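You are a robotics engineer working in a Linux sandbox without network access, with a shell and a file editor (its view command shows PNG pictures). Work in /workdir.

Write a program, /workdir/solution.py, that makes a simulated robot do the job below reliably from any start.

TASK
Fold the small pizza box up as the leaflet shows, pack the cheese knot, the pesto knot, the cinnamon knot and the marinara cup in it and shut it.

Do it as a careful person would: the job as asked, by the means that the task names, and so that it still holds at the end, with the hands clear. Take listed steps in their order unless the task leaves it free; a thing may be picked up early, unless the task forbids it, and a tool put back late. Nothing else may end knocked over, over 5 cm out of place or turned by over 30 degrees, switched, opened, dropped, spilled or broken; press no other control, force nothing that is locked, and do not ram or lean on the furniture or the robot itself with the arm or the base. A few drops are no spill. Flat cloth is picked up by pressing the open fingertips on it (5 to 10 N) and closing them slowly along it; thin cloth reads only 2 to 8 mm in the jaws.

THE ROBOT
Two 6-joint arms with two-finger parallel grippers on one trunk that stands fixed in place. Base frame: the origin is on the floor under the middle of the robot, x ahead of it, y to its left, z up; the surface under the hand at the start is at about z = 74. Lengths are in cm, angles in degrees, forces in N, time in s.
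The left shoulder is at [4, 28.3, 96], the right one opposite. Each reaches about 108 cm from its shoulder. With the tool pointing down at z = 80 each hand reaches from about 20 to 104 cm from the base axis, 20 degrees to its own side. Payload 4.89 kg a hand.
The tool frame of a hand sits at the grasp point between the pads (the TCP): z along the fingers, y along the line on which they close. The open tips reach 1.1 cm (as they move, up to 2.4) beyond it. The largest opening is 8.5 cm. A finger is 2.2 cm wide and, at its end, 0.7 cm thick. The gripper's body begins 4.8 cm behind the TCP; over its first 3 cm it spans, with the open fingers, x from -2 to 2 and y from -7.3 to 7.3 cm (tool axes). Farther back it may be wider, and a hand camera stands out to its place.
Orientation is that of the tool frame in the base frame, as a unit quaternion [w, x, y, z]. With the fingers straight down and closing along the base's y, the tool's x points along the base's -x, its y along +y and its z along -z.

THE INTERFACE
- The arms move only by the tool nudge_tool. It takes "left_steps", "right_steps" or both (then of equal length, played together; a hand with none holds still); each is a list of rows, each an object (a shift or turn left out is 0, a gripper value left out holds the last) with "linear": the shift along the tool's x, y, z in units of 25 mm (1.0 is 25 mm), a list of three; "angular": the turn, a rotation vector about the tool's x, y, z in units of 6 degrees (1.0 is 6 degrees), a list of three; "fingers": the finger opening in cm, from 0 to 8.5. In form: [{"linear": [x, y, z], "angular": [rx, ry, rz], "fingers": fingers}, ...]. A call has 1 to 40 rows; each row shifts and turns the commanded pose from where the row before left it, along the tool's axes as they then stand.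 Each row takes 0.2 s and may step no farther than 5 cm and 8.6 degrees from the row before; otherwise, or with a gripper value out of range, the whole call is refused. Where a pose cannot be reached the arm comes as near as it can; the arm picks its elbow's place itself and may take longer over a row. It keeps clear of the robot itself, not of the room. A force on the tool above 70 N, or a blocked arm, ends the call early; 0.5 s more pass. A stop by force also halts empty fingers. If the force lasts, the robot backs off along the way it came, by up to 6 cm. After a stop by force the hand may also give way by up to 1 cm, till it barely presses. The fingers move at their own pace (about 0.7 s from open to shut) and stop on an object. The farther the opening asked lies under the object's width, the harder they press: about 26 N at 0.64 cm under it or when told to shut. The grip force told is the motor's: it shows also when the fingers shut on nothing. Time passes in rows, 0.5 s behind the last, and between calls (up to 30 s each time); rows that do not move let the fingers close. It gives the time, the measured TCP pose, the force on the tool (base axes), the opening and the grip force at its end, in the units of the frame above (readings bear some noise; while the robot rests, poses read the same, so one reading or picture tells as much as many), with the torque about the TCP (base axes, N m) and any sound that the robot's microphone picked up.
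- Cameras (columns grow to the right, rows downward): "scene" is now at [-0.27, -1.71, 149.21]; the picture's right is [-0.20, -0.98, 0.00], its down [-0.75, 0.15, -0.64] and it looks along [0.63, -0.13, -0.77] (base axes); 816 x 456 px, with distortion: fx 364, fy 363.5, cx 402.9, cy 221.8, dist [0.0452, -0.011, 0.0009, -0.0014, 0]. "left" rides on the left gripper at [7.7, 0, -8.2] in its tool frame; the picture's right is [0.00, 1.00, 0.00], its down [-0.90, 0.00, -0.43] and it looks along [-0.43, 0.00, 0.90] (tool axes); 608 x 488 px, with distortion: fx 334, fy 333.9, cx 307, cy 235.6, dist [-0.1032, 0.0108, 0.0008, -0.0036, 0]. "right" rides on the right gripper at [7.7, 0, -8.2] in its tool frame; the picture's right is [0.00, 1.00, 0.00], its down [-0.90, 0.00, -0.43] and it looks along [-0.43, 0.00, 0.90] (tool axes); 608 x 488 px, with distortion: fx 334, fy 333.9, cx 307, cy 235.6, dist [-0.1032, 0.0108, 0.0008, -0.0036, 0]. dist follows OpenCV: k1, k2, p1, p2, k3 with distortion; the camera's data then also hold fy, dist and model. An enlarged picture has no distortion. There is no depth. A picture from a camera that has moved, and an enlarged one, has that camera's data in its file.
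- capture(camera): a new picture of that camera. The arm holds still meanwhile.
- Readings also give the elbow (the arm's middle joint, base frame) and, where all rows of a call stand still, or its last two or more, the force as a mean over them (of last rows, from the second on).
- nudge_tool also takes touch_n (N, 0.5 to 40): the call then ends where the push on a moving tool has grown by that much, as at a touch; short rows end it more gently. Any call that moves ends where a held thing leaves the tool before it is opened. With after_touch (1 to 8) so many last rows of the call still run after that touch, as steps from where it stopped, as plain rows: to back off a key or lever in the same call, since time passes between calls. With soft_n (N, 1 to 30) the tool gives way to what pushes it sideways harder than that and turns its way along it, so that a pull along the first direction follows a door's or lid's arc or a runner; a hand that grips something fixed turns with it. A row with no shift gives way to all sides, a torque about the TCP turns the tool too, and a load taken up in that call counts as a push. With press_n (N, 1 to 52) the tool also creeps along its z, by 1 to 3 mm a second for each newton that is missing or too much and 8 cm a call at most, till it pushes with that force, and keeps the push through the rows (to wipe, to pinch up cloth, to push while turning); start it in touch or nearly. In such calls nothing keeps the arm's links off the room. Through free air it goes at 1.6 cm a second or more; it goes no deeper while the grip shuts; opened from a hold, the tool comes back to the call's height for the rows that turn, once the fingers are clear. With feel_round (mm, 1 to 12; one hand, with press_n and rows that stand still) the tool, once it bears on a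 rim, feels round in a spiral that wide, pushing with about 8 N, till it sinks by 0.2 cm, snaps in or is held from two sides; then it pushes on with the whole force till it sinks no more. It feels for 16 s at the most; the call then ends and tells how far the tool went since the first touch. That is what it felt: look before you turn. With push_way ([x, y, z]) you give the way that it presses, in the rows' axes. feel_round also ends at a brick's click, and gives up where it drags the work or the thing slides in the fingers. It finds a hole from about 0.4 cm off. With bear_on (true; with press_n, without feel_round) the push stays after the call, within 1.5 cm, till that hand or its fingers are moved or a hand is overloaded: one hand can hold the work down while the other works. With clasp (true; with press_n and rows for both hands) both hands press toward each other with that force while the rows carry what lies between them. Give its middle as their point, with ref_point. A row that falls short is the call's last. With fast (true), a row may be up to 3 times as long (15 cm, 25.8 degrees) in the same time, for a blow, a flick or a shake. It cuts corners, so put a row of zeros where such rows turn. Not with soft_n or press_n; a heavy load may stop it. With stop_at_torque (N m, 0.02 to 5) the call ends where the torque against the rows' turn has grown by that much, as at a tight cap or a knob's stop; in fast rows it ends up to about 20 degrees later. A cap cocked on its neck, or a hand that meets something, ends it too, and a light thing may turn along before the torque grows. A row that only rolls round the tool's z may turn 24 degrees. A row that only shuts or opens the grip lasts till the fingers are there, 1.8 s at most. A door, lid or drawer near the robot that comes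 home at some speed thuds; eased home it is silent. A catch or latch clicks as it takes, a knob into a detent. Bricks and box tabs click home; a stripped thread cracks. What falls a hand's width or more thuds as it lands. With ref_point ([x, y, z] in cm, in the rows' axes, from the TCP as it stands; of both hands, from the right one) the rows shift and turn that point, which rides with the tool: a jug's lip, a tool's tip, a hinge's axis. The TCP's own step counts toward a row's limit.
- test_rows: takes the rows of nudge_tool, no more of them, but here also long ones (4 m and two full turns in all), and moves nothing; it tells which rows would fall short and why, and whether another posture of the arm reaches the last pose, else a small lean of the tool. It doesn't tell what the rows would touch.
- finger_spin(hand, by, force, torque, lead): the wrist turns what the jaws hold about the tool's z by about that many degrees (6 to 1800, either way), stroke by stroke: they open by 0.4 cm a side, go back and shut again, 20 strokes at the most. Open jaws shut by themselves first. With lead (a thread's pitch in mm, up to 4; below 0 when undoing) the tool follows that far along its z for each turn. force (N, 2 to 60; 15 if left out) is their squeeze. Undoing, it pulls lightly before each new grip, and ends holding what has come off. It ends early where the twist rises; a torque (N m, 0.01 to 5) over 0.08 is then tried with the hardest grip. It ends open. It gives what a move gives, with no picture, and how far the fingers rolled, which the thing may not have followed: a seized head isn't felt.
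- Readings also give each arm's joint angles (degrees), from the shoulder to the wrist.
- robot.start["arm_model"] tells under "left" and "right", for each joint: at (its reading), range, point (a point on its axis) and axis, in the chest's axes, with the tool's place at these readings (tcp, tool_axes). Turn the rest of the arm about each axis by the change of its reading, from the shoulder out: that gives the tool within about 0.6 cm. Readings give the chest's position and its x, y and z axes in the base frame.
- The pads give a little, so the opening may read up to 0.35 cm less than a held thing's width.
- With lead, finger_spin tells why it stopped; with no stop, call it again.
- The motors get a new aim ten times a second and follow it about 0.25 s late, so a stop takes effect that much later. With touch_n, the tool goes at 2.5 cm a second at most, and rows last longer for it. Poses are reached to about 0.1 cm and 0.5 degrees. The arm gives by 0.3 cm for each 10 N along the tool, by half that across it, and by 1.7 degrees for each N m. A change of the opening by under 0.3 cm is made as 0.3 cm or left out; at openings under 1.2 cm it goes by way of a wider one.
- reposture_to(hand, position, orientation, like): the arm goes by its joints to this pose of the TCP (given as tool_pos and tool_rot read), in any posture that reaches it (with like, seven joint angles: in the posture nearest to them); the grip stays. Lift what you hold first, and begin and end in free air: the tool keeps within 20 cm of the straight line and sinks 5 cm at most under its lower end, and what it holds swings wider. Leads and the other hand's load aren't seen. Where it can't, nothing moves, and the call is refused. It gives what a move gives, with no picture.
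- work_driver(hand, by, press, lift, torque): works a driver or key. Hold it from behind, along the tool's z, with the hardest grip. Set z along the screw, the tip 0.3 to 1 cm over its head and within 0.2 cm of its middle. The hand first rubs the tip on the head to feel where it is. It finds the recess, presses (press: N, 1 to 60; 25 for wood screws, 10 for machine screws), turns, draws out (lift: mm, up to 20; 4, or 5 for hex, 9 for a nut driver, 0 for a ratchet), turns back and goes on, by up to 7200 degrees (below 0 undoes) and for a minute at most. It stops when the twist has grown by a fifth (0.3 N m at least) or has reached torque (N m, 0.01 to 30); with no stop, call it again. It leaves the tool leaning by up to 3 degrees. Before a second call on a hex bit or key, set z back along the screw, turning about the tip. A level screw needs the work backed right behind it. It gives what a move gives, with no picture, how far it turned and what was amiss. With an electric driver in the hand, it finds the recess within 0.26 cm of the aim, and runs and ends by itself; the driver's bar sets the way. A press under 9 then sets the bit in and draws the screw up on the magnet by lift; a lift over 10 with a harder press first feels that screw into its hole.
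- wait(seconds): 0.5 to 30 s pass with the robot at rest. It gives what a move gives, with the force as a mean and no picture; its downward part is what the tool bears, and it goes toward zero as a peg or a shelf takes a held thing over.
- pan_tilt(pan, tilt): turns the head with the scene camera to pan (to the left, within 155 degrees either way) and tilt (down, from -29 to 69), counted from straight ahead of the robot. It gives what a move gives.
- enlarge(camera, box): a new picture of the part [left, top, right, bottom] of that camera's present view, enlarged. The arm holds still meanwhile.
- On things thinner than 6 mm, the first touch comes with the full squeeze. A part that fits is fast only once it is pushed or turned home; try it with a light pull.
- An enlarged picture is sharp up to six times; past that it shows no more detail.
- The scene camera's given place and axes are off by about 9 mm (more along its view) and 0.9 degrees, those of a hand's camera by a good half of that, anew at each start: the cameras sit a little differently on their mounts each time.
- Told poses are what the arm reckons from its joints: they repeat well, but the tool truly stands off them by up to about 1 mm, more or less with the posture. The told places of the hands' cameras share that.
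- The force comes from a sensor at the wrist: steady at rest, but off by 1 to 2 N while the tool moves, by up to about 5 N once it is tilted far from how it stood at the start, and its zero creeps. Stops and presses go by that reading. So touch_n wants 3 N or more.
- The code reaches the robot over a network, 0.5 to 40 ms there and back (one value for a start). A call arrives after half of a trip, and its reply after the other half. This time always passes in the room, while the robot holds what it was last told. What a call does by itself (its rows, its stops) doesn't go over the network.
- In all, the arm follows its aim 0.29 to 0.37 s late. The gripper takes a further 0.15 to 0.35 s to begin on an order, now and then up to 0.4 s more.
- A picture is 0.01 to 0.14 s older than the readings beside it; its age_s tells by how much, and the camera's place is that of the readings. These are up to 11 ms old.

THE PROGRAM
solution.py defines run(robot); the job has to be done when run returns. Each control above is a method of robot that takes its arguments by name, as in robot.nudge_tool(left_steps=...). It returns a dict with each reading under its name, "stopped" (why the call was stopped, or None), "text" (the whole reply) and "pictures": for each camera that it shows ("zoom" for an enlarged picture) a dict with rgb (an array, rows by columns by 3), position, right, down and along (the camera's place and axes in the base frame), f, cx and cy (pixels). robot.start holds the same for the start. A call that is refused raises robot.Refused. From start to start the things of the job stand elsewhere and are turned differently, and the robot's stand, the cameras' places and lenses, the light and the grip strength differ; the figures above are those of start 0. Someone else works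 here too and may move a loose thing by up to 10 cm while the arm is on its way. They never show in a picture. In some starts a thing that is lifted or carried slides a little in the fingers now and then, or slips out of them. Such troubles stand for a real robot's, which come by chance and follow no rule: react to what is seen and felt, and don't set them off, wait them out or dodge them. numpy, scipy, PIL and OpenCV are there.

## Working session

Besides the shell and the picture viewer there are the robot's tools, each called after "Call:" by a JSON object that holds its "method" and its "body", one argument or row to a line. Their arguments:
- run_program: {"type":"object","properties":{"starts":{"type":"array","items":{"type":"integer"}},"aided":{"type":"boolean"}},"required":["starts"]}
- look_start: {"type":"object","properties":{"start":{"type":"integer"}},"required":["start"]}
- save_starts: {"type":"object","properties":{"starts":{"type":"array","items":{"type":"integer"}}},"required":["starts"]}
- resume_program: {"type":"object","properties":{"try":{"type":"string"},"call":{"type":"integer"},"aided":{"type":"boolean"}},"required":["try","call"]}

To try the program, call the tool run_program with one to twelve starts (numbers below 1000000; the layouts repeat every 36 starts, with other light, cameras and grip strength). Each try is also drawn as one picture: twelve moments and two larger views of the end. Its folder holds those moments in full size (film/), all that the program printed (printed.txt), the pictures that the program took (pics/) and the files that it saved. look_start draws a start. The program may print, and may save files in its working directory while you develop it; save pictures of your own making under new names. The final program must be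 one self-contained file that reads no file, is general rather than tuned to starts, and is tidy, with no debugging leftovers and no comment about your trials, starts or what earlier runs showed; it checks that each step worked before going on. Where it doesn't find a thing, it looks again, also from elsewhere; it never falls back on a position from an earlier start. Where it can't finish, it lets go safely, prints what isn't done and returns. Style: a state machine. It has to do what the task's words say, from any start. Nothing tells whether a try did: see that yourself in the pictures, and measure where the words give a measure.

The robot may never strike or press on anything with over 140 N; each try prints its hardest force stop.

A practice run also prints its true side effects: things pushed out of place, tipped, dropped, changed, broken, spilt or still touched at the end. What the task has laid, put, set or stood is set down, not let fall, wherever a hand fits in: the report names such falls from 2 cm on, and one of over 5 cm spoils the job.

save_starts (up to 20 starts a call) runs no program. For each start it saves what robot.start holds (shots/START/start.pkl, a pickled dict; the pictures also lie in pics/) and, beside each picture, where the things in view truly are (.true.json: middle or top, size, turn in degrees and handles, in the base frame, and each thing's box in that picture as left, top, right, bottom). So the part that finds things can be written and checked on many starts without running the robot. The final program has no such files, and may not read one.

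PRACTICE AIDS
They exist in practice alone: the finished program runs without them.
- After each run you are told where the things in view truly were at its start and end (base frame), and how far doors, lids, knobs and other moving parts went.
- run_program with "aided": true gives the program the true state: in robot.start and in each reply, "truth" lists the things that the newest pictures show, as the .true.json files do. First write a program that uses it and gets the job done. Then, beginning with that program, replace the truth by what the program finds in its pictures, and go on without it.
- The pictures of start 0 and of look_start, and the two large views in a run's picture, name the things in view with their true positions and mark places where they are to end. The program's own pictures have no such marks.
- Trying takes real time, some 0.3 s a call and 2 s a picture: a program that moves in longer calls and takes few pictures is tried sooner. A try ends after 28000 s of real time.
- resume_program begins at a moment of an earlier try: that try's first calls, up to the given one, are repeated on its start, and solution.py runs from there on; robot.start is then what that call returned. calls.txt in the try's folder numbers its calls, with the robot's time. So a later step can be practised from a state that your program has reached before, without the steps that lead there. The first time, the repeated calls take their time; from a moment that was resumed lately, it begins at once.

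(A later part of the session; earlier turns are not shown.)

```bash
cd /workdir; cat src/g_job.py
```

```text
# ----------------------------------------------------------------------------------- the job

REST = {**dict.fromkeys(SIDES, 90), **dict.fromkeys(EARS + WINGS, 93), 'flap': 68}
LID = ('back wall', 'lid')
GRIPS = dict(zip(THINGS, ((4.85, 0.8), (4.85, 0.8), (4.85, 2), (5.25, 2))))  # first opening, holding force


class Job(Sight):
    """The state machine: each state is a method that acts, checks and returns the next state."""
    TRIES, TROUBLES, STATES = 6, 16, 170

    def __init__(self, robot):
        super().__init__(robot)
        self.places, self.views, self.done, self.failures = {}, [], set(), defaultdict(list)
        self.groups, self.task = make_tasks(self.places), None
        self.skills = {**dict.fromkeys(SIDES + WINGS + ('flap',), self.fold_panel),
                       **dict.fromkeys(EARS, self.fold_ear), **dict.fromkeys(THINGS, self.pack),
                       'front wall': self.crease_front, 'inner wall': self.roll_front,
                       'lift': self.lift_lid, 'raise': self.raise_lid,
                       'shut': self.shut}

    def run(self):
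        state, troubles = self.find_blank, 0
        for _ in range(self.STATES):
            try:
                state = state()
            except (Trouble, self.robot.Refused) as trouble:
                print(f'{state.__name__.replace("_", " ")}: {trouble}')
                if state in self.skills.values():
                    self.failures[self.task.name] += [self.box.pose] * (1 + isinstance(trouble, Blocked))
                troubles += 1
                state = self.recover if troubles <= self.TROUBLES else None
            if state is None:
                break
        if self.pending():
            print('Not done:', ', '.join(task.name for group in self.pending() for task in group))
            with suppress(Trouble, self.robot.Refused):
                self.let_go()

    # ------------------------------------------------------------------------------- surveying

    def find_blank(self):
        """Look the table over for the flat blank, then set both cameras right by it."""
        self.room, self.box, self.views = Room(), Box(), []
        under = {hand: self.aim[hand].p * (1, 1, 0) + TABLE * UP for hand in HANDS}
        for ahead, aside in ((-8, 0), (25, 0), (-5, 35), (25, 35)):
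            for hand in HANDS:
                self.views += self.view_of(under[hand] + (ahead, aside * ARMS[hand].side, 0), 52, [180], [hand])
            box, score = search_box(self.views, Box()) if ahead > 0 and self.views else (None, 0)
            if score > 0.45:
                break
        else:
            raise Trouble('the blank is not to be seen')
        close = []
        for hand in HANDS:
            for y, turns in ((-3, (0, 30, -30)), (7, (90, 270, 60, 240)), (18, (180, 150, 210))):
                close += self.view_of(box.world([0, y, 0]), 42, box.pose[2] + A(turns), [hand])
        learn_colours(close, box)
        self.views += close
        self.box, share, _ = fit_box(self.views, box, slide=(3, 5), calibrate=True, reaches=(20, 14, 8, 5, 3, 3))
        if share < 0.7:
            raise Trouble('the blank does not show plainly')
        return self.find_tray

    def find_tray(self):
        """Look closer at whatever may be the knots and the cup, then chart the table."""
        found = [find_things(view) for view in self.views]
        hints = [knot[0] for knots, _ in found for knot in knots] + [cup for _, cups in found for cup in cups]
        while hints:
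            crowd = max(([hint for hint in hints if norm(hint - middle) < 13] for middle in hints), key=len)
            focus = A([*np.mean(crowd, 0), TABLE])
            for yaws in ((180, 150, 210), (90, 270, 120, 240)):
                for view in self.view_of(focus, 39, yaws):
                    self.places.update(name_things(*find_things(view)) or {})
                    if self.places:
                        self.room.chart(self.views + [view], self.box, tray_under(self.places))
                        return self.choose
            hints = [hint for hint in hints if norm(hint - focus[:2]) > 13]
        raise Trouble('the knots and the cup are not to be seen')

    # -------------------------------------------------------------------------------- deciding

    def pending(self):
        """The groups of steps that are still to do."""
        groups = [[task for task in group if task.name not in self.done] for group in self.groups]
        return [group for group in groups if group]

    def margin(self, task, box):
        """How well a pose of the box suits a step; not at all where that step has failed twice."""
        failed = sum(box.is_near(pose, 5) for pose in self.failures[task.name])
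        return -9 if failed > 1 else task.margin(self.room, box)

    def choose(self):
        """Take up a next step that can be done where the box lies, or have the box moved."""
        if not self.pending() or max(map(len, self.failures.values()), default=0) > self.TRIES:
            return None
        self.places.update({name: self.box.world([*slot, 0])[:2] for name, slot in zip(THINGS, SLOTS)
                            if name in self.done})
        group = self.pending()[0]
        margins = [self.margin(task, self.box) for task in group]
        if max(margins) < 0.4:
            return self.slide_box
        self.task = group[np.argmax(margins)]
        return self.skills[self.task.name]

    def judge(self, worked):
        """Note how the present step came out."""
        if worked:
            self.done.add(self.task.name)
        else:
            self.failures[self.task.name].append(self.box.pose)
        return self.choose

    def let_go(self):
        """Open the fingers a little and lift both hands, the one that presses harder last."""
        for hand in sorted(HANDS, key=lambda hand: self.read(hand, 'force')[2]):
            self.settle(hand)
            if self.read(hand, 'opening') > 0.15 and self.tip(hand)[2] < 25:
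                self.stay(hand, min(8.5, self.read(hand, 'opening') + 2))
            self.rise(hand)

    def recover(self):
        self.let_go()
        if not self.places:
            return self.find_blank
        name = self.task.name if self.task else None
        self.inspect(FRONT if name in FRONT and not self.locked else (name,) if name in REST else
                     LID if name in ('lift', 'raise', 'shut') else ())
        return self.choose

    def slide_box(self):
        """Slide the box towards a pose where the next steps can be done, as far as one grip goes."""
        groups = self.pending()
        demands = [lambda box: max(self.margin(task, box) for task in groups[0])]
        demands += [partial(self.margin, task) for group in groups for task in group]
        pinching = max(self.box.folds[name] for name in SIDES) > 70
        path = Moves(self.room, self.box, pinching).best(self.box, demands)
        if path is None:
            raise Trouble('there is no place for the next step')
        before, fingers = self.box, 3 * pinching
        for hand, p, R in plan_slides(self.room, self.box, path)[:6]:
            over = p - 10 * R[..., 2]
            sweep = ARMS[hand].balls(ARMS[hand].solve(np.r_[p, over], np.r_[R, R])[0], 3)
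            with suppress(Blocked):
                self.travel({hand: Pose(over[0], R[0], fingers)}, sweep=sweep)
                break
        else:
            raise Trouble('no hand reaches the box')
        self.locate(hand)
        grip = Pose(self.box.world(before.local(p[0])), self.box.axes @ before.axes.T @ R[0])
        if pinching:
            self.feel_along(hand, [shifted(grip, -5 * grip.R[:, 2]), grip])
            self.stay(hand, 0)
            self.go(hand, list(map(Pose, p[1:], R[1:])), step=1.5, turn=3, rest=1)
        else:
            self.land(hand, grip)
            self.stay(hand, **self.pressing(hand, 11))
            self.go(hand, [shifted(self.aim[hand], each - p[0]) for each in p[1:]], step=1.2, rest=1,
                    **self.pressing(hand, 11))
        self.box = self.box.at(path[len(p) - 1])
        self.stay(hand, fingers)
        self.rise(hand)
        self.inspect()
        return self.choose

    # --------------------------------------------------------------------------------- folding

    def take_stance(self, force, fingers=0):
        """Bring both hands over their places and have one of them hold the box down."""
        _, worker, way, hold = self.task.stance(self.room, self.box)
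        self.travel({worker: self.at(*way[0], fingers), OTHER[worker]: self.at(*hold[1], 0)})
        self.locate(*HANDS)
        self.land(OTHER[worker], self.at(*hold[0]))
        self.stay(OTHER[worker], rest=6, bear_on=True, **self.pressing(OTHER[worker], force))
        return worker, way

    def stand_off(self, worker):
        self.rise(worker)
        self.rise(OTHER[worker])

    def peel(self, hand, R, crease, out, reach, force, lift, curl=()):
        """Lift a panel's edge off the table by friction, unless it stands up enough to give way."""
        def at(out_by, height):
            return self.at(crease + out * (out_by + 1.1) + UP * height, R)

        def resistance():
            return (self.read(hand, 'force') - unloaded) @ self.box.axes @ out

        self.feel_along(hand, [at(reach + 0.9, 9), at(reach + 0.9, 0.6)])
        self.stay(hand, rest=2)
        unloaded = self.read(hand, 'force')
        heights = np.cumsum(np.minimum(0.08 * 1.18 ** np.arange(40), 0.45))
        heights = heights[heights < reach * sin(lift)]
        for wanted, low in ((force, 0.03), (1.1 * force, -0.02), (1.2 * force, -0.07)):
            self.settle(hand)
            self.go(hand, [at(reach + 0.5, low)], step=0.4)
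            push = wanted / 24
            for _ in range(5):
                self.go(hand, [at(reach - push, low)], step=0.4, rest=2)
                if resistance() > 0.93 * wanted:
                    break
                push += min((wanted - resistance()) / 18, 0.6)
            else:
                if resistance() < 6:
                    return
                raise Trouble('the box gives way')
            shift = (self.tip(hand) - crease) @ out - 1.1 - reach
            self.box, push = self.box.at(self.box.pose + self.box.axes @ out * shift), push + shift
            self.go(hand, [at(np.sqrt(reach ** 2 - height ** 2) - push, height) for height in heights], step=1)
            lifted = resistance() > 2.5
            if lifted and curl:
                self.go(hand, [at(*curl)], step=0.3, rest=3)
            self.go(hand, [at(reach + 0.8, self.tip(hand)[2]), at(reach + 0.8, 0.2)], step=1.5)
            if lifted:
                return
        raise Trouble('the edge slips off the fingers')

    def overfold(self):
        """How far to bend the present panel so that it springs back to where it should rest."""
        name = self.task.name
        short = REST[name] - self.box.folds[name] if self.box.folds[name] > 40 else 0
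        return OVERFOLD[name] + np.clip(short / 0.62, 0, 6 + 20 * (name == 'flap'))

    def judge_fold(self, focus):
        name = self.task.name
        self.box = self.box.folded({name: REST[name]})
        self.inspect((name,), focus)
        return self.judge(self.box.folds[name] > REST[name] - 8 - 3 * len(self.failures[name]))

    def fold_panel(self):
        """Fold up a side, a wing or the flap, past upright so that it stays standing."""
        name, top = self.task.name, self.overfold()
        panel, reach = BLANK[name], width(name)
        hand, way = self.take_stance(44)
        R, out, along = way[0][1], heading(panel.out), heading(panel.out + 90)
        crease = panel.hinge * (1, 1, 0)
        if self.box.folds[name] < 30:
            self.peel(hand, R, crease, out, reach, 26, 38)
        else:
            self.feel_along(hand, [self.at(way[1][0] + UP, R)])
        self.go(hand, [self.at(crease + out * (reach + by) + 0.12 * UP, R) for by in (1.8, 0.4)], step=1)
        path = [self.at(tip, R) for tip in over_path(name, top, (way[-1][0] - crease) @ along)]
        self.go(hand, path, step=1, rest=20)
        self.go(hand, path[:-14:-3] + [shifted(path[-13], self.box.axes @ (2 * out + UP))], step=1.5)
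        self.stand_off(hand)
        self.judge_fold((0, 0) if name in SIDES else (0, 22))
        if self.box.folds[name] > 60:
            self.box = self.box.folded({ear: -32 for ear in EARS if BLANK[ear].parent == name})
        return self.choose

    def fold_ear(self):
        """Sweep an ear round its crease, past square so that it stays turned in."""
        name, top = self.task.name, self.overfold()
        hand, ((_, R), *_) = self.take_stance(20)
        path = [self.at(tip, R) for tip in ear_path(name, R, top)]
        self.feel_along(hand, [shifted(path[0], 6 * UP), path[0]])
        self.go(hand, path, step=2, rest=14)
        self.go(hand, path[:6:-2], step=2)
        self.go(hand, [self.at(tip, R) for tip in side_push(name, R)[:3]], step=1.2, rest=3)
        self.go(hand, [self.at(side_push(name, R)[3], R)])
        self.stand_off(hand)
        return self.judge_fold((0, 0))

    def crease_front(self):
        """Push the front wall upright and bend its inner wall over; both spring part of the way back."""
        hand, ((_, R), *_, (_, last)) = self.take_stance(35)
        if self.box.corners('inner wall')[:, 2].max() > TABLE + 1.3:
            self.feel_along(hand, [self.at((0, -22, 9), R), self.at((0, -22, 0.5), R)])
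        else:
            self.peel(hand, R, A([0, -9.65, 0]), -Y, 10.5, 13, 20, curl=(7.7, 4.5))
        path = [self.at(*pose) for pose in front_path(R, angle_between(R, last))]
        self.go(hand, path, step=1.3, rest=8)
        self.go(hand, [self.at(tip, last) for tip in ((0, -7, 6), (0, -12, 7), (0, -16, 10))], step=1.2)
        self.stand_off(hand)
        self.box = self.box.folded(CREASED)
        self.inspect(FRONT, (0, 4))
        creased = self.box.folds['wall top'] + self.box.folds['inner wall'] > 45
        if creased and self.box.folds['front wall'] > 35:
            self.box = self.box.folded(CREASED)
        return self.judge(creased)

    def roll_over(self, hand, R):
        """Stand the front wall up with one finger, then pinch its inner wall down behind the ears."""
        def astride(y, z, opening, tilt=0):
            return self.at((0, y, z) - rot(X, tilt)[:, 1] * opening / 2, rot(X, tilt) @ R, opening)

        self.feel_along(hand, [astride(-18, 9, 4.5, 20), astride(-18, 3.8, 4.5, 20)])
        self.go(hand, [astride(y, z, 4.5, 20) for y, z in ((-13.5, 3.8), (-10.5, 5.3), (-9, 5.7), (-5.8, 5.5))],
                step=0.6)
        self.go(hand, [astride(-5.9, 4.6, 5.2)], turn=3)
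        self.go(hand, [astride(-5.9, 4.3, 5.2)], step=0.5)
        for y, z, opening in ((-5.9, 4.0, 4.2), (-6.2, 3.0, 3.7), (-7.0, 2.6, 2.9)):
            self.go(hand, [astride(y, z, opening)], rest=2)
        for lean, y, z, squeeze in ((8, -7.0, 2.3, 0), (16, -6.9, 1.8, 0), (24, -6.9, 1.3, 0), (30, -7.0, 1.05, 0),
                                    (30, -7.7, 1.05, 0.7), (30, -8.4, 1.05, 0.7), (30, -9.3, 1.05, 0.7)):
            tip, tilt, opening = wall_pinch(lean, y, z)
            self.go(hand, [self.at(tip, tilt @ R, max(0, opening - squeeze))], turn=3, rest=4 if squeeze else 2)
        self.stay(hand, 5)
        self.go(hand, [self.at((0, -9.15, 6.5), R)], step=1)
        self.box = self.box.folded(dict.fromkeys(FRONT, 90))

    def roll_front(self):
        """Roll the front wall over the ears, press its tabs home and gauge its thickness."""
        hand, way = self.take_stance(20, fingers=4.5)
        R = way[-2][1]
        if self.box.folds['front wall'] < 80:
            self.roll_over(hand, R)
        self.go(hand, [self.at((0, -9.15, HOVER), R)])
        self.stay(hand, 0)
        self.locate(hand)
        self.feel_along(hand, [self.at((0, -9.15, 6.5), R)])
        self.go(hand, [self.at((0, -9.15, 4.1), R)], step=0.5, rest=2)
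        self.go(hand, [self.at((0, -9.25, 6.5), R)])
        self.stay(hand, 3)
        self.feel_along(hand, [self.at((0, -9.25, 3), R)])
        self.stay(hand, 0, rest=4)
        thickness = self.read(hand, 'opening')
        self.stay(hand, 3)
        self.stand_off(hand)
        locked = 0.6 < thickness < 1.4
        if locked:
            self.box, self.locked = self.box.folded(WALLED), tuple(WALLED)
        elif self.failures['inner wall']:
            self.done.remove('front wall')
        self.inspect(() if locked else FRONT, (0, 0))
        return self.judge(locked)

    def swing(self):
        """How far the lid's edge stands up from the table, as an angle about the back wall's foot."""
        _, y, z = lid_point(*(self.box.folds[name] for name in LID))
        return azimuth((y - 9.65, z))

    def lift_lid(self):
        """Lift the lid by its flap so that its creases give and it stays off the table."""
        hand, way = self.take_stance(20, fingers=4.5)
        yaw, (tip, R) = azimuth(way[0][1][:, 0]), way[1]
        self.feel_along(hand, [self.at(tip + (0, 0.7, 6), R), self.at(tip + (0, 0.7, 0), R)])
        self.go(hand, [self.at(tip, R, 0)], rest=4)
        path = [self.at(*flap_grip(swing, yaw)) for swing in range(5, 70, 5)]
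        self.go(hand, path, rest=3)
        self.go(hand, path[:3:-1])
        self.stay(hand, 4)
        self.go(hand, [shifted(path[4], -5 * path[4].R[:, 2])])
        self.box = self.box.folded({'back wall': 15, 'lid': 5})
        self.stand_off(hand)
        self.inspect(LID, (0, 16))
        return self.judge(self.swing() > 6)

    def swing_up(self, hand):
        """Get a fingertip under the lid's edge and swing the lid upright."""
        self.feel_along(hand, [self.at(BEHIND_LID + 14 * UP, down(90)), self.at(BEHIND_LID, down(90))])
        self.go(hand, [self.at(lid_arc(swing), down(90)) for swing in (9, 14, 20, 26, 32, 40, 50, 60, 70, 80, 90)],
                step=1.5)

    def raise_lid(self):
        """Stand the back wall up against the ears; the lid then leans back, open."""
        hand, _ = self.take_stance(20)
        self.swing_up(hand)
        self.go(hand, [self.at((0, y, z), BACK_PUSH) for y, z in ((13.9, 18), (13.4, 10), (12.6, 6), (10.6, 4.5))],
                step=1.5, rest=5)
        self.go(hand, [self.at((0, y, z), BACK_PUSH) for y, z in ((14, 5), (24, 12), (28, 26))], step=2)
        self.box = self.box.folded({'back wall': 30, 'lid': 5})
        self.stand_off(hand)
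        self.inspect(LID, (0, 12))
        return self.judge(self.swing() > 12)

    def shut(self):
        """Swing the lid over, tuck its flap in behind the front wall and press it home."""
        hand, _ = self.take_stance(10)
        tucker = OTHER[hand]

        def push(*swings):
            return [self.at(*lid_push(swing)) for swing in swings]

        def tuck(y, z):
            return self.at(A([0, y, z]) + 1.1 * TUCK[:, 0], TUCK)

        self.swing_up(hand)
        self.go(hand, push(100, 110, 120, 128), step=1)
        self.go(tucker, [tuck(-8.6, 7.5), tuck(-12.3, 8)], rest=1)
        self.settle(tucker)
        self.go(hand, push(135, 140, 145, 150, 155, 160, 164), step=1)
        self.go(tucker, [tuck(-7.6, 8)], step=0.7, rest=1)
        self.go_together({hand: push(166, 168, 170, 172),
                          tucker: [tuck(-7.6 - 0.15 * k, 8 - 0.38 * k) for k in (1, 2, 3, 4)]})
        self.go(tucker, [tuck(-11, 7), tuck(-16, 14)])
        self.go(hand, push(180, 185), step=0.4, rest=4, touch_n=25)
        self.go(hand, push(165), step=0.5)
        self.box = self.box.folded({'back wall': 90, 'lid': 90, 'flap': 90})
        self.rise(hand, 20)
        self.rise(tucker, 20)
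        self.inspect(LID, (0, 0))
        return self.judge(self.box.folds['back wall'] > 80 and self.box.folds['lid'] > 84)

    # --------------------------------------------------------------------------------- packing

    def spot(self, view):
        """Note where a view shows the things to be; tells if the one to pack is among them."""
        knots, cups = find_things(view)
        sought = self.task.name
        names, middles = (THINGS[3:], cups) if sought == THINGS[3] else (THINGS[:3], [knot[0] for knot in knots])
        if middles:
            gaps = norm(A([self.places[name] for name in names])[:, None] - A(middles))
            for row, column in zip(*linear_sum_assignment(np.minimum(gaps, 30) ** 2)):
                if names[row] == sought and gaps[row, column] < 25:
                    self.places[sought] = middles[column]
                    return True
        return False

    def seek(self):
        """Look for the thing to pack from above its last place."""
        focus = A([*self.places[self.task.name], TABLE])
        for yaws, distance in (((180, 150, 210, 120, 240), 32), ((90, 270, 60, 300), 42), ((0, 30, 330), 42)):
            if any(map(self.spot, self.view_of(focus, distance, yaws))):
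                return
        raise Trouble(f'the {self.task.name} is not to be seen')

    def floor_under(self, place):
        """The height of what a thing stands on: the box's base, the tray or the table."""
        point = A([*place, TABLE])
        return CARD if abs(self.box.local(point)).max() < 9 else 0.4 * (self.room.lookup(point)[2] < -1)

    def close_softly(self, hand):
        """Narrow the fingers bit by bit, each time from wider open, until they just hold."""
        widest, enough = GRIPS[self.task.name]
        for opening in widest - 0.08 * np.arange(14):
            self.go(hand, [self.aim[hand]._replace(fingers=fingers) for fingers in (widest + 0.6, opening)], rest=3)
            forces = [self.read(hand, 'grasp_force')]
            while forces[0] > enough / 2 and len(forces) < 3:
                self.stay(hand, rest=1)
                forces.append(self.read(hand, 'grasp_force'))
            if np.median(forces) > enough:
                return
        raise Trouble('there is nothing between the fingers')

    def carries(self, hand):
        """Whether the thing is still between the fingers, by their force or else by a look."""
        if self.read(hand, 'grasp_force') > 0.4:
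            return True
        view, pose = self.picture(hand), self.pose(hand)
        points = pose.p + A([(x, y, 0.8) for x in (0, 1) for y in (-1, 0, 1)]) @ pose.R.T
        return doughy(view.read(view.colour, view.project(points))[:, :2] - view.camera.table).mean() > 0.5

    def carry(self, hand, path):
        """Take the held thing along a path and lower it at the end; tells if it got there."""
        for first in [0, *range(1, len(path) - 1, 8)]:
            leg = path[first:min(first + 8, len(path) - 1)] if first else path[:1]
            self.go(hand, leg, step=2, rest=2)
            if not self.carries(hand):
                self.places[self.task.name] = leg[len(leg) // 2].p[:2]
                return False
        if self.go(hand, [shifted(path[-1], 1.5 * UP)], step=1, touch_n=6) and self.tip(hand)[2] > 3:
            raise Trouble('the thing meets something on its way down')
        self.go(hand, path[-1:], step=0.4, rest=1, touch_n=5)
        self.places[self.task.name] = path[-1].p[:2]
        return True

    def pack(self):
        """Take the next thing gently, carry it low into the box and set it down in its slot."""
        name, slot = self.task.name, self.task.slot
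        _, hand, first, then, lean = self.task.reach(self.room, self.box)

        def grips(feet, back=0):
            yaws = np.linspace(first, then, len(feet))
            return [Pose(*gripping(foot, yaw, lean, back)) for foot, yaw in zip(feet, yaws)]

        expected, target = self.places[name], self.box.world([*slot, CARD + 0.05])
        line = grips(np.linspace([*expected, TABLE + 6], target, 6)) + grips([target + HOVER * UP] * 2)[1:]
        sweep = ARMS[hand].balls(A([ARMS[hand].solve(p, R)[0] for p, R, _ in line]), 7)
        self.travel({hand: grips([A([*expected, TABLE])], 10.3)[0]._replace(fingers=7)}, sweep=sweep)
        if not self.spot(self.picture(hand)):
            self.seek()
            return self.choose
        place = self.places[name]
        if norm(place - expected) > 1.5:
            return self.choose
        grip, = grips([A([*place, TABLE + self.floor_under(place)])])
        self.feel_along(hand, [shifted(grip, -7 * grip.R[:, 2]), grip])
        self.close_softly(hand)
        path = grips([*carry_path(self.box, place, target[:2]), target])
        try:
            self.carry(hand, path)
        except Trouble:
            reached = norm(A([pose.p for pose in path[:-1]]) - self.pose(hand).p).argmin()
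            self.carry(hand, path[reached::-1] + [grip])
        self.stay(hand, self.read(hand, 'opening') + 1.3)
        self.rise(hand)
        if not any(map(self.spot, self.inspect(focus=(0, 0)))):
            self.seek()
        return self.judge(norm(self.box.local(A([*self.places[name], TABLE]))[:2] - slot) < 1.5)


def run(robot):
    Job(robot).run()
```

```bash
cd /workdir; cat src/e_plan.py
```

```text
# ---------------------------------------------------------------------------------- planning

SIDES = ('right side', 'left side')
EARS = ('right front ear', 'left front ear', 'right back ear', 'left back ear')
FRONT = ('front wall', 'wall top', 'inner wall')
WINGS = ('right wing', 'left wing')
CREASED = dict(zip(FRONT, (50, 56, 27)))
WALLED = dict.fromkeys(SIDES + EARS + FRONT, 90)
FOLDED = {**WALLED, **dict.fromkeys(WINGS, 92), 'flap': 68}
OVERFOLD = {**dict.fromkeys(SIDES + EARS, 166), **dict.fromkeys(WINGS, 161), 'flap': 124}
BULKY = [6, 7, 9, 10, 12, 16, 19, 21, 24]
HOVER = 12.0
SLOTS = A([(3.4, 3.6), (-3.4, 3.6), (3.4, -3.2), (-3.4, -3.2)])

Stance = namedtuple('Stance', 'margin worker work hold')
Reach = namedtuple('Reach', 'margin hand first then lean')


def hovering(tip, R=down(0)):
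    """Where a fingertip waits before it comes down along its own axis."""
    return tip + R[:, 2] / R[2, 2] * max(HOVER - tip[2], 5)


def width(name):
    """How far a panel reaches out from its crease."""
    panel = BLANK[name]
    return ((panel.outline - panel.hinge) @ heading(panel.out)).max()


def rate_poses(room, hand, p, R, opening=0):
    """The margin that each row of tool poses leaves an arm, and the arm's shape at each pose."""
    q, slack = ARMS[hand].solve(p, R)
    margin = np.where(abs(np.diff(q[..., 5])).max(-1, initial=0) > 180, -9, slack.min(-1))
    balls = np.zeros(p.shape[:-1] + (len(RADII), 3))
    reached = margin > 0
    if reached.any():
        balls[reached] = ARMS[hand].balls(q[reached], opening)
        margin[reached] = np.minimum(margin[reached], room.clearance(balls[reached]).min(-1))
    return margin, balls


class Ways:
    """Several ways for one hand to do its part, each a row of (fingertip, orientation)."""

    def __init__(self, ways, costs=None, opening=0):
        self.ways, self.opening = ways, opening
        self.costs = np.zeros(len(ways)) if costs is None else A(costs)
        self.R = A([[R for _, R in way] for way in ways])
        self.tips = A([[tip for tip, _ in way] for way in ways], float)
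        self.p = self.tips - self.R[..., 2] * TIP

    def rate(self, room, hand, box):
        return rate_poses(room, hand, box.world(self.p), box.axes @ self.R, self.opening)


def holds(points, states):
    """Ways to press a closed, leaning hand on one of the points, clear of the box in all states."""
    ways, costs = [], []
    for point, lean, toward, spin in product(points, (20, 30, 42, 54), range(0, 360, 30), (180, 0)):
        R = down(toward + spin, lean, toward)
        tip = A([*point, CARD + 1.1 * sin(lean)])
        ways.append([(tip, R), (hovering(tip, R), R)])
        costs.append(0.03 * lean + 1.5 * (lean > 45) + 0.1 * norm(A(point) - points[0]))
    found = Ways(ways)
    balls = hand_balls(found.p[:, 0], found.R[:, 0])[:, 2:] + UP * TABLE
    gap = np.min([Box(folds=state).distance(balls) for state in states] + [balls[..., 2] - TABLE], 0)
    gap = (gap - HAND_BALLS[2:, 3]).min(1)
    keep = np.flatnonzero(gap > 0.6)
    return Ways([ways[k] for k in keep], [costs[k] + max(0, 1.5 - gap[k]) for k in keep])


class Task:
    """A step for two hands: one works while the other holds the box down.

    `support` lists (x, y, depth): points that have to lie so far inside the table's edge.
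    """

    def __init__(self, name, state, work, hold, support):
        self.name, self.work, self.hold, self.support = name, work, hold, A(support, float)
        self.outline = Box(folds=state).outline()

    def margin(self, room, box):
        return self.stance(room, box).margin

    def stance(self, room, box):
        """The best choice of hands and ways with the box where it is."""
        best = Stance(-9, None, None, None)
        room_left = (room.lookup(box.world(self.support * (1, 1, 0)))[0] - self.support[:, 2]).min()
        room_left = min(room_left, room.lookup(box.world(self.outline))[1:].min() + 0.5, 3)
        top = -np.inf
        for hand in HANDS if room_left > 0 else ():
            work, working = self.work.rate(room, hand, box)
            if work.max() <= 0:
                continue
            hold, holding = self.hold.rate(room, OTHER[hand], box)
            hold = np.minimum(hold, room.lookup(box.world(self.hold.tips[:, 0]))[0] - 3)
            ways, usable = np.flatnonzero(work > 0), np.flatnonzero(hold > 0)
            if not len(usable):
                continue
            margins = np.minimum(np.minimum(work[ways, None], hold[usable]), room_left)
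            costs = self.work.costs[ways, None] + self.hold.costs[usable]
            margins = np.minimum(margins, ball_gap(working[ways, None, -1], holding[usable, 0], BULKY) - 1)
            for k in np.argsort(-worth(margins, costs), axis=None)[:16]:
                i, j = np.unravel_index(k, margins.shape)
                if worth(margins[i, j], costs[i, j]) <= top:
                    break
                poses, holder = working[ways[i]], holding[usable[j]]
                margin = min(margins[i, j], ball_gap(poses, holder[0]).min() - 1,
                             ball_gap(poses[[0, -1]], holder[1]).min() - 1)
                if worth(margin, costs[i, j]) > top:
                    top = worth(margin, costs[i, j])
                    best = Stance(margin, hand, self.work.ways[ways[i]], self.hold.ways[usable[j]])
        return best


def worth(margin, cost):
    return margin + 2 * np.minimum(margin, 1.5) - 0.5 * cost


def over_path(name, top, shift):
    """A fingertip's way from a panel's free edge up and over its crease, drifting along the crease."""
    panel, reach, path = BLANK[name], width(name), []
    for fold in np.linspace(10, top, 26):
        if fold < 90:
            early = max(0, 1 - fold / 57)
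            out, up = reach * cos(fold) - 0.8 * early, max(0.1, reach * sin(fold) - 1.2 + 0.6 * early)
        else:
            out, up = (reach - 1.2) * cos(fold), (reach - 1.2) * sin(fold) + CARD / 2 * (1 - cos(fold))
        path.append(panel.hinge * (1, 1, 0) + heading(panel.out) * (out + CARD / 2 * sin(fold) + 1.1)
                    + heading(panel.out + 90) * shift + UP * up)
    return path


def flap_task(name, state, done, points, shifts):
    """Folding up a panel that lies flat on the table."""
    panel, top = BLANK[name], OVERFOLD[name]
    start, ways = panel.hinge * (1, 1, 0) + heading(panel.out) * (width(name) + 2), []
    for shift in shifts:
        over = over_path(name, top, shift)
        ways += [[(tip, down(panel.out + spin)) for tip in (hovering(start), start, over[12], over[-1])]
                 for spin in (0, 180)]
    work = Ways(ways, np.repeat(np.abs(shifts), 2) * 0.1)
    hold = holds(points, [done, {**done, name: top}])
    return Task(name, state, work, hold, [(*start[:2], 2), (*points[0], 4), (0, 3, 6)])


def ear_path(name, R, top):
    """A fingertip's sweep round an ear's upright crease."""
    sx, sy = np.sign(BLANK[name].hinge[:2])
    path = []
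    for fold in np.r_[-50, np.linspace(-30, top, 19)]:
        along, behind = A([-sx * sin(fold), sy * cos(fold), 0]), A([sx * cos(fold), sy * sin(fold), 0])
        finger = CARD / 2 + 1.1 * abs(R[:, 0] @ behind) + 0.7 * abs(R[:, 1] @ behind)
        path.append(A([sx * 9.15, sy * 9.35, 2.2]) + 3.8 * along + behind * (finger + max(0, -fold) / 23))
    return path


def side_push(name, R):
    """A fingertip's way that sets the side wall next to an ear upright again."""
    sx, sy = np.sign(BLANK[name].hinge[:2])
    finger = 1.1 * abs(R[0, 0]) + 0.7 * abs(R[0, 1])
    return [A([sx * (x + finger), sy * y, 4.1]) for x, y in ((11, 12), (11, 6.5), (8.95, 6.5), (10.5, 6.5))]


def ear_task(name):
    ways = []
    for yaw in (0, 90, 180, 270):
        path = ear_path(name, down(yaw), OVERFOLD[name])
        ways.append([(tip, down(yaw)) for tip in [hovering(path[0])] + path[::6] + [hovering(path[8])]])
    state, (sx, sy) = dict.fromkeys(SIDES, 90), np.sign(BLANK[name].hinge[:2])
    points = [(0, -sy), (-3 * sx, -4 * sy), (0, 6 - 18 * sy), (-4 * sx, 27), (-4 * sx, -18)]
    hold = holds(points, [{**state, **dict.fromkeys(EARS, fold)} for fold in (0, 95)])
    return Task(name, state, Ways(ways), hold, [(0, 0, 7), (0, 6, 4), (0, -5, 4)])


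def front_path(R, lean):
    """A fingertip's way that stands the front wall up and bends its inner wall over.

    On the way the hand comes to lean away from the box by `lean`.
    """
    path = []
    for fold in range(6, 91, 4):
        early = max(0, 1 - fold / 69)
        path.append(A([0, -10.75 - 10.5 * cos(fold) - CARD / 2 * sin(fold) + 0.8 * early,
                       min(8.2, 10.5 * sin(fold) - 2.3 + 1.3 * early)]))
    for tilt in range(10, 91, 10):
        crease = A([0, -9.65 + 0.75 * sin(tilt / 2), 5.2 + 0.75 * cos(tilt / 2)])
        path.append(crease + rot(X, -tilt) @ (0, -CARD / 2, 3.3) - 1.1 * cos(tilt) * Y)
    path += list(np.linspace((0, -5.9, 5.2), (0, -6.9, 3.9), 6))
    leans = np.interp(range(len(path)), [8, 22], [0, lean])
    return [(tip + UP * 1.1 * sin(each), rot(X, each) @ R) for tip, each in zip(path, leans)]


def wall_pinch(lean, y, z):
    """Tip, tilt and opening with one finger on the front wall's top edge and one's end at y, z."""
    tilt, inner = rot(X, -lean), A([0, y, z])
    opening = (inner - (0, -9.8, 5.35)) @ tilt[:, 1]
    return inner - tilt[:, 1] * opening / 2 - tilt[:, 2] * (TIP - tip_length(opening)), tilt, opening


def crease_task():
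    ways = [[((0, -22, HOVER), R), ((0, -22, 0), R), *front_path(R, lean)[12::8]]
            for lean in (0, 18) for R in (down(90), down(270))]
    state = dict.fromkeys(SIDES + EARS, 93)
    hold = holds([(0, 6), (0, 4), (0, 8)], [state])
    return Task('front wall', state, Ways(ways, [0, 0, 1, 1]), hold, [(0, -22, 2), (0, -5, 6)])


def roll_task():
    poses = (((0, -20, HOVER), 20), ((0, -20, 3.5), 20), ((0, -8, 5), 20),
             ((0, -8.5, 2.6), 0), ((0, -9.2, HOVER), 0), ((0, -9.5, 2), -30))
    ways = Ways([[(tip, rot(X, tilt) @ down(yaw)) for tip, tilt in poses] for yaw in (0, 180)], opening=3)
    state = {**dict.fromkeys(SIDES + EARS, 93), **CREASED}
    hold = holds([(0, 6), (0, 12), (0, 18), (0, 24)], [state])
    return Task('inner wall', state, ways, hold, [(0, -10, 2), (0, -5, 6)])


def lid_point(wall, lid, along=18.35):
    """A point on the lid's middle line, for folds of the back wall and of the lid."""
    return A([0, 9.65 + 5.1 * cos(wall) + along * cos(wall + lid),
              CARD / 2 + 5.1 * sin(wall) + along * sin(wall + lid)])


def lid_arc(swing):
    """Where an upright fingertip stands behind the lid's edge to swing it up so far."""
    edge = lid_point(swing, 0)
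    return edge + 1.25 * Y - UP * min(edge[2] - 0.5, np.interp(swing, [10, 45, 90], [3.5, 2.8, 3.8]))


def lid_push(swing):
    """Where the fingertip bears on the lid once the back wall stands and the lid swings on."""
    lean = np.interp(swing, [90, 130], [0, 20])
    touch = lid_point(90, swing - 90, np.interp(swing, [100, 145], [15.5, 8.5]))
    off = CARD / 2 + 1.1 * abs(sin(swing + lean))
    return touch + off * A([0, sin(swing), -cos(swing)]), down(90, lean, 90)


def flap_grip(swing, yaw):
    """Where the fingers hold the lid's flap while they lift the lid so far."""
    tilt = rot(X, 0.62 * swing)
    return lid_point(0.62 * swing, 0.38 * swing) + 1.8 * tilt[:, 2], tilt @ down(yaw)


BEHIND_LID = A([0, 36.2, 0.6])
BACK_PUSH = down(90, 35, 90)
TUCK = down(-90, 25, -90)
ON_TABLE = [(x, y, 0) for x in (-9, 9) for y in (-9.5, 9.5)]


def lift_task():
    ways = [[(hovering(tip), R), *(flap_grip(swing, yaw) for swing in (0, 20, 35, 50, 65))]
            for yaw in (0, 180) for tip, R in [flap_grip(0, yaw)]]
    hold = holds([(0, -1), (0, 2)], [FOLDED, {**FOLDED, 'back wall': 40, 'lid': 25}])
    return Task('lift', FOLDED, Ways(ways, opening=4), hold, [(0, 0, 7), (0, 14, 2)])


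def raise_task():
    way = [(tip, down(90)) for tip in (BEHIND_LID + 18 * UP, BEHIND_LID, lid_arc(45), lid_arc(90))]
    way += [(tip, BACK_PUSH) for tip in ((0, 13.9, 18), (0, 10.6, 4.5), (0, 24, 12), (0, 26, 22))]
    hold = holds([(0, -1), (0, -3)], [FOLDED, {**FOLDED, 'back wall': 60, 'lid': 40},
                                                 {**FOLDED, 'back wall': 90, 'lid': 10}])
    return Task('raise', FOLDED, Ways([way]), hold, [(0, 0, 7), (0, 9, 2)])


def shut_task():
    way = [(tip, down(90)) for tip in (BEHIND_LID + 22 * UP, BEHIND_LID, lid_arc(45), lid_arc(90))]
    way += [lid_push(swing) for swing in (128, 150, 180)]
    hold = Ways([[(A([0, -9.3, 6.0]), TUCK), (A([0, -16, 14.0]), TUCK)]])
    return Task('shut', {**FOLDED, 'back wall': 25, 'lid': 5}, Ways([way]), hold, ON_TABLE)


def carry_path(box, source, target):
    """Where a carried thing's underside goes: low over the table and just over the box's wall."""
    line = np.linspace(source, target, 2 + int(norm(target - source) / 2))
    heights = np.arange(4.0, 26, 0.5)
    rim = A([(2.6 * cos(a), 2.6 * sin(a), z) for a in range(0, 360, 45) for z in (0, 1.5, 3)])
    points = np.dstack(np.broadcast_arrays(line[:, :1], line[:, 1:], TABLE + heights))
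    clear = box.distance(points[:, :, None] + rim).min(2) > 1.0
    clear &= box.distance(points + 10 * UP) > 6.5
    lowest = heights[np.where(clear.all(1), 0, np.minimum(len(heights) - clear[:, ::-1].argmin(1), len(heights) - 1))]
    return np.c_[line, TABLE + ndimage.maximum_filter1d(lowest, 3)]


def gripping(foot, yaw, lean, back=0):
    """The tool's place and turn as it holds a thing that stands at `foot`, or so far back from there."""
    R = down(yaw) @ rot(Y, lean)
    return foot + 1.35 * UP - (1.3 + back) * R[:, 2], R


class Packing:
    """The step that puts one thing into its slot; `places` tells where all the things are."""

    def __init__(self, name, slot, places):
        self.name, self.slot, self.places = name, slot, places

    def yaws(self, room, box):
        """The turns of the hand at which the open fingers come down clear of everything else."""
        place = self.places[self.name]
        others = A([other for name, other in self.places.items() if name != self.name])
        yaws = azimuth(others[norm(others - place).argmin()] - place) + np.arange(0, 360, 22.5)
        fingers = A([hand_balls(A([*place, TABLE + 3]), down(yaw), 7)[:8] for yaw in yaws])
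        gaps = np.min([norm(fingers[:, :2, None, :2] - others).min((1, 2)) - 3.6,
                       abs(room.lookup(fingers[:, :2])[2] + 1).min(1) + 0.3,
                       (box.distance(fingers) - RADII[:8]).min(1)], 0)
        return yaws[gaps > min(gaps.max(), 2) - 0.3]

    def reach(self, room, box):
        """The best hand with its turns for taking the thing and setting it down, upright if it can be."""
        place, target = A([*self.places[self.name], TABLE]), box.world([*self.slot, 0])
        pairs = A([(yaw, yaw + wrap(box.pose[2] + 45 + 90 * k - yaw))
                   for yaw in self.yaws(room, box) for k in range(4)])
        pairs = pairs[abs(pairs[:, 1] - pairs[:, 0]) <= 70]
        stations = ((0, 0, 10), (0, 6, 0), (0.5, 6, 0), (1, 10, 0), (1, 0, 0))
        best = Reach(-9, None, None, None, None)
        for lean in (0, 15, -15, 30, -30):
            poses = [[gripping(place + share * (target - place) + height * UP, first + share * (then - first), lean, back)
                      for share, height, back in stations] for first, then in pairs]
            p, R = (A([[pose[k] for pose in row] for row in poses]) for k in (0, 1))
            for hand in HANDS:
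                margin, balls = rate_poses(room, hand, p, R, 6)
                if margin.max() > 0:
                    margin = np.minimum(margin, (box.distance(balls) - RADII)[..., 4:].min((1, 2)) + 1)
                    margin = np.minimum(margin, 3 - abs(lean) / 20) - abs(pairs[:, 1] - pairs[:, 0]) / 500
                    if margin.max() > best.margin:
                        best = Reach(margin.max(), hand, *pairs[margin.argmax()], lean)
            if best.margin > 1.3 or any(self.stands_near(arm) for arm in ARMS.values()):
                break
        return best

    def stands_near(self, arm):
        return arm.solve(A([*self.places[self.name], TABLE + 13]), down(180))[1] > 2

    def margin(self, room, box):
        if box.folds['back wall'] < 5:
            box = box.folded({**FOLDED, 'back wall': 30, 'lid': 12})
        line = np.linspace([*self.places[self.name], TABLE + 10], box.world([*self.slot, 10]), 20)
        margin = min(room.lookup(box.world(ON_TABLE))[0].min(),
                     box.distance(line).min() - 2, box.distance(line + 6 * UP).min() - 6)
        return min(margin, self.reach(room, box).margin) if margin > 0 else margin


def make_tasks(places):
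    """All steps in their order, as groups whose members may come in any order."""
    sides = [flap_task(name, {}, dict.fromkeys(SIDES, 90), [(-2.5 * sx, y) for y in (0, -3, 3)], (0, -5, 5))
             for name, sx in zip(SIDES, (1, -1))]
    wings = [flap_task(name, WALLED, FOLDED, [(-3 * sx, y) for y in (25.5, 22, 29)], (0, -3.5, 3.5))
             for name, sx in zip(WINGS, (1, -1))]
    flap = flap_task('flap', {**FOLDED, 'flap': 0}, FOLDED, [(0, 22), (0, 19)], (0, -4, 4))
    return [sides, [ear_task(name) for name in EARS], [crease_task()], [roll_task()], wings + [flap],
            [lift_task()], [raise_task()], *([Packing(name, slot, places)] for name, slot in zip(THINGS, SLOTS)), [shut_task()]]


class Moves:
    """The poses to which the box can be slid, with the cheapest way to each."""

    def __init__(self, room, box, turning):
        steps = [np.arange(-24, 25) * 3.0, np.arange(-33, 34) * 3.0, np.arange(36 if turning else 1) * 10.0]
        poses = box.pose + np.stack(np.meshgrid(*steps, indexing='ij'), -1)
        here = np.ravel_multi_index((24, 33, 0), poses.shape[:3])
        self.poses = poses.reshape(-1, 3)
        outline = box.outline()
        hull = outline[cv2.convexHull(outline[:, :2].astype(np.float32), returnPoints=False)[:, 0]]
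        outline = np.concatenate([np.linspace(a, b, 2 + int(norm(b - a) / 3))[1:]
                                  for a, b in zip(hull, np.roll(hull, 1, 0))])
        free = np.full((len(self.poses), 4), -9.0)
        near = room.lookup(self.poses)[0] > 4
        near &= np.min([norm(self.poses[:, :2] - arm.base[:2]) for arm in ARMS.values()], 0) < 92
        near[here] = True
        for yaw in np.unique(self.poses[:, 2]):
            pick = np.flatnonzero(near & (self.poses[:, 2] == yaw))
            points = self.poses[pick, None] * (1, 1, 0) + np.r_[[(0, 5, 0)], outline] @ rot(UP, yaw).T
            inside, tall, low = room.lookup(points)
            trunk = np.maximum(points[..., 0] - 16, abs(points[..., 1]) - 54)
            free[pick] = np.c_[inside[:, 0] - 5, tall.min(1), low.min(1), trunk.min(1)]
        usable = (free >= np.minimum(1.5, free[here] - 0.1)).all(1).reshape(poses.shape[:3])
        free = free.min(1)
        index = np.arange(usable.size).reshape(usable.shape)
        links = []
        for step in A(list(np.ndindex(3, 3, 3 if turning else 1))) - (1, 1, turning):
            both = usable & np.roll(usable, step, (0, 1, 2))
            ends = index[both], np.roll(index, step, (0, 1, 2))[both]
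            links.append((*ends, norm(step * (3, 3, 2.5)) * (1 + np.maximum(0, 3 - free[ends[1]])) + 1e-3))
        starts, ends, costs = (np.concatenate(each) for each in zip(*links))
        self.costs, self.before = dijkstra(sparse.csr_matrix((costs, (starts, ends)), (usable.size,) * 2),
                                           indices=here, return_predecessors=True)
        self.coarse = (np.indices(usable.shape).sum(0) % 2 == 0) & (index % usable.shape[2] % 2 == 0)
        self.coarse = (self.coarse & (np.indices(usable.shape)[0] % 2 == 0)).ravel()

    def best(self, box, demands):
        """The way to the nearest pose that suits the first demand and as many next ones as may be."""
        reachable = np.flatnonzero(np.isfinite(self.costs))
        reachable = reachable[np.argsort(self.costs[reachable])]
        for nodes in (reachable[self.coarse[reachable]], reachable[~self.coarse[reachable]]):
            margins = A([demands[0](box.at(self.poses[node])) for node in nodes])
            if (margins > 1.5).any():
                break
        if not (margins > 0.7).any():
            return None
        keep = margins >= min(1.5, margins.max())
        nodes, margins = nodes[keep][:150], margins[keep][:150]
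        for demand in demands[1:]:
            more = np.minimum(margins, [demand(box.at(self.poses[node])) for node in nodes])
            if not (more > 1.2).any():
                break
            nodes, margins = nodes[more > 1.2], more[more > 1.2]
        path = [nodes[(self.costs[nodes] - 12 * margins).argmin()]]
        while self.before[path[-1]] >= 0:
            path.append(self.before[path[-1]])
        path = self.poses[path[::-1]]
        path[:, 2] = np.unwrap(path[:, 2], period=360)
        return path


def sliding_grips(box):
    """Where a hand may take the box to slide it, as (fingertip, orientation, cost)."""
    walls = [(A([9.15 * sx, y, 3]), 90, X) for name, sx in zip(SIDES, (1, -1)) if box.folds[name] > 70
             for y in (0, -3)]
    walls += [(A([x, -9.25, 3]), 0, Y) for x in (0, -3, 3) if box.folds['inner wall'] > 70]
    if walls:
        return [(tip, rot(across, lean) @ down(yaw + spin), abs(lean) / 20 + abs(tip[:2]).min() / 10)
                for tip, yaw, across in walls for spin in (0, 180) for lean in (0, -25, 25)]
    return [(A([0, 6, CARD + 1.1 * sin(lean)]), down(toward + 180, lean, toward), lean / 20)
            for lean in (0, 20, 40) for toward in range(0, 360, 30)]


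def plan_slides(room, box, path):
    """Hands with their tool poses along a path of box poses, those first that follow most of it."""
    axes = A([rot(UP, yaw) for yaw in path[:, 2]])
    origins = np.c_[path[:, :2], np.full(len(path), TABLE)]
    plans = []
    for tip, R, cost in sliding_grips(box):
        p, turned = origins + axes @ (tip - R[:, 2] * TIP), axes @ R
        if (box.distance(hand_balls(p[0], turned[0], 3)) - HAND_BALLS[:, 3])[4:].min() < 0.5:
            continue
        for hand in HANDS:
            margin, _ = rate_poses(room, hand, np.stack([p, p - 10 * turned[..., 2]], 1),
                                   np.stack([turned] * 2, 1), 3)
            roll = ARMS[hand].solve(p, turned)[0][:, 5]
            fine = (margin > 0.7) & (abs(np.diff(roll, prepend=roll[0])) < 90)
            count = np.argmin(np.r_[fine, False])
            if count > 1:
                plans.append((cost - count - min(margin[:count].min(), 3) / 3, hand, p[:count], turned[:count]))
    return [plan[1:] for plan in sorted(plans, key=lambda plan: plan[0])]
```

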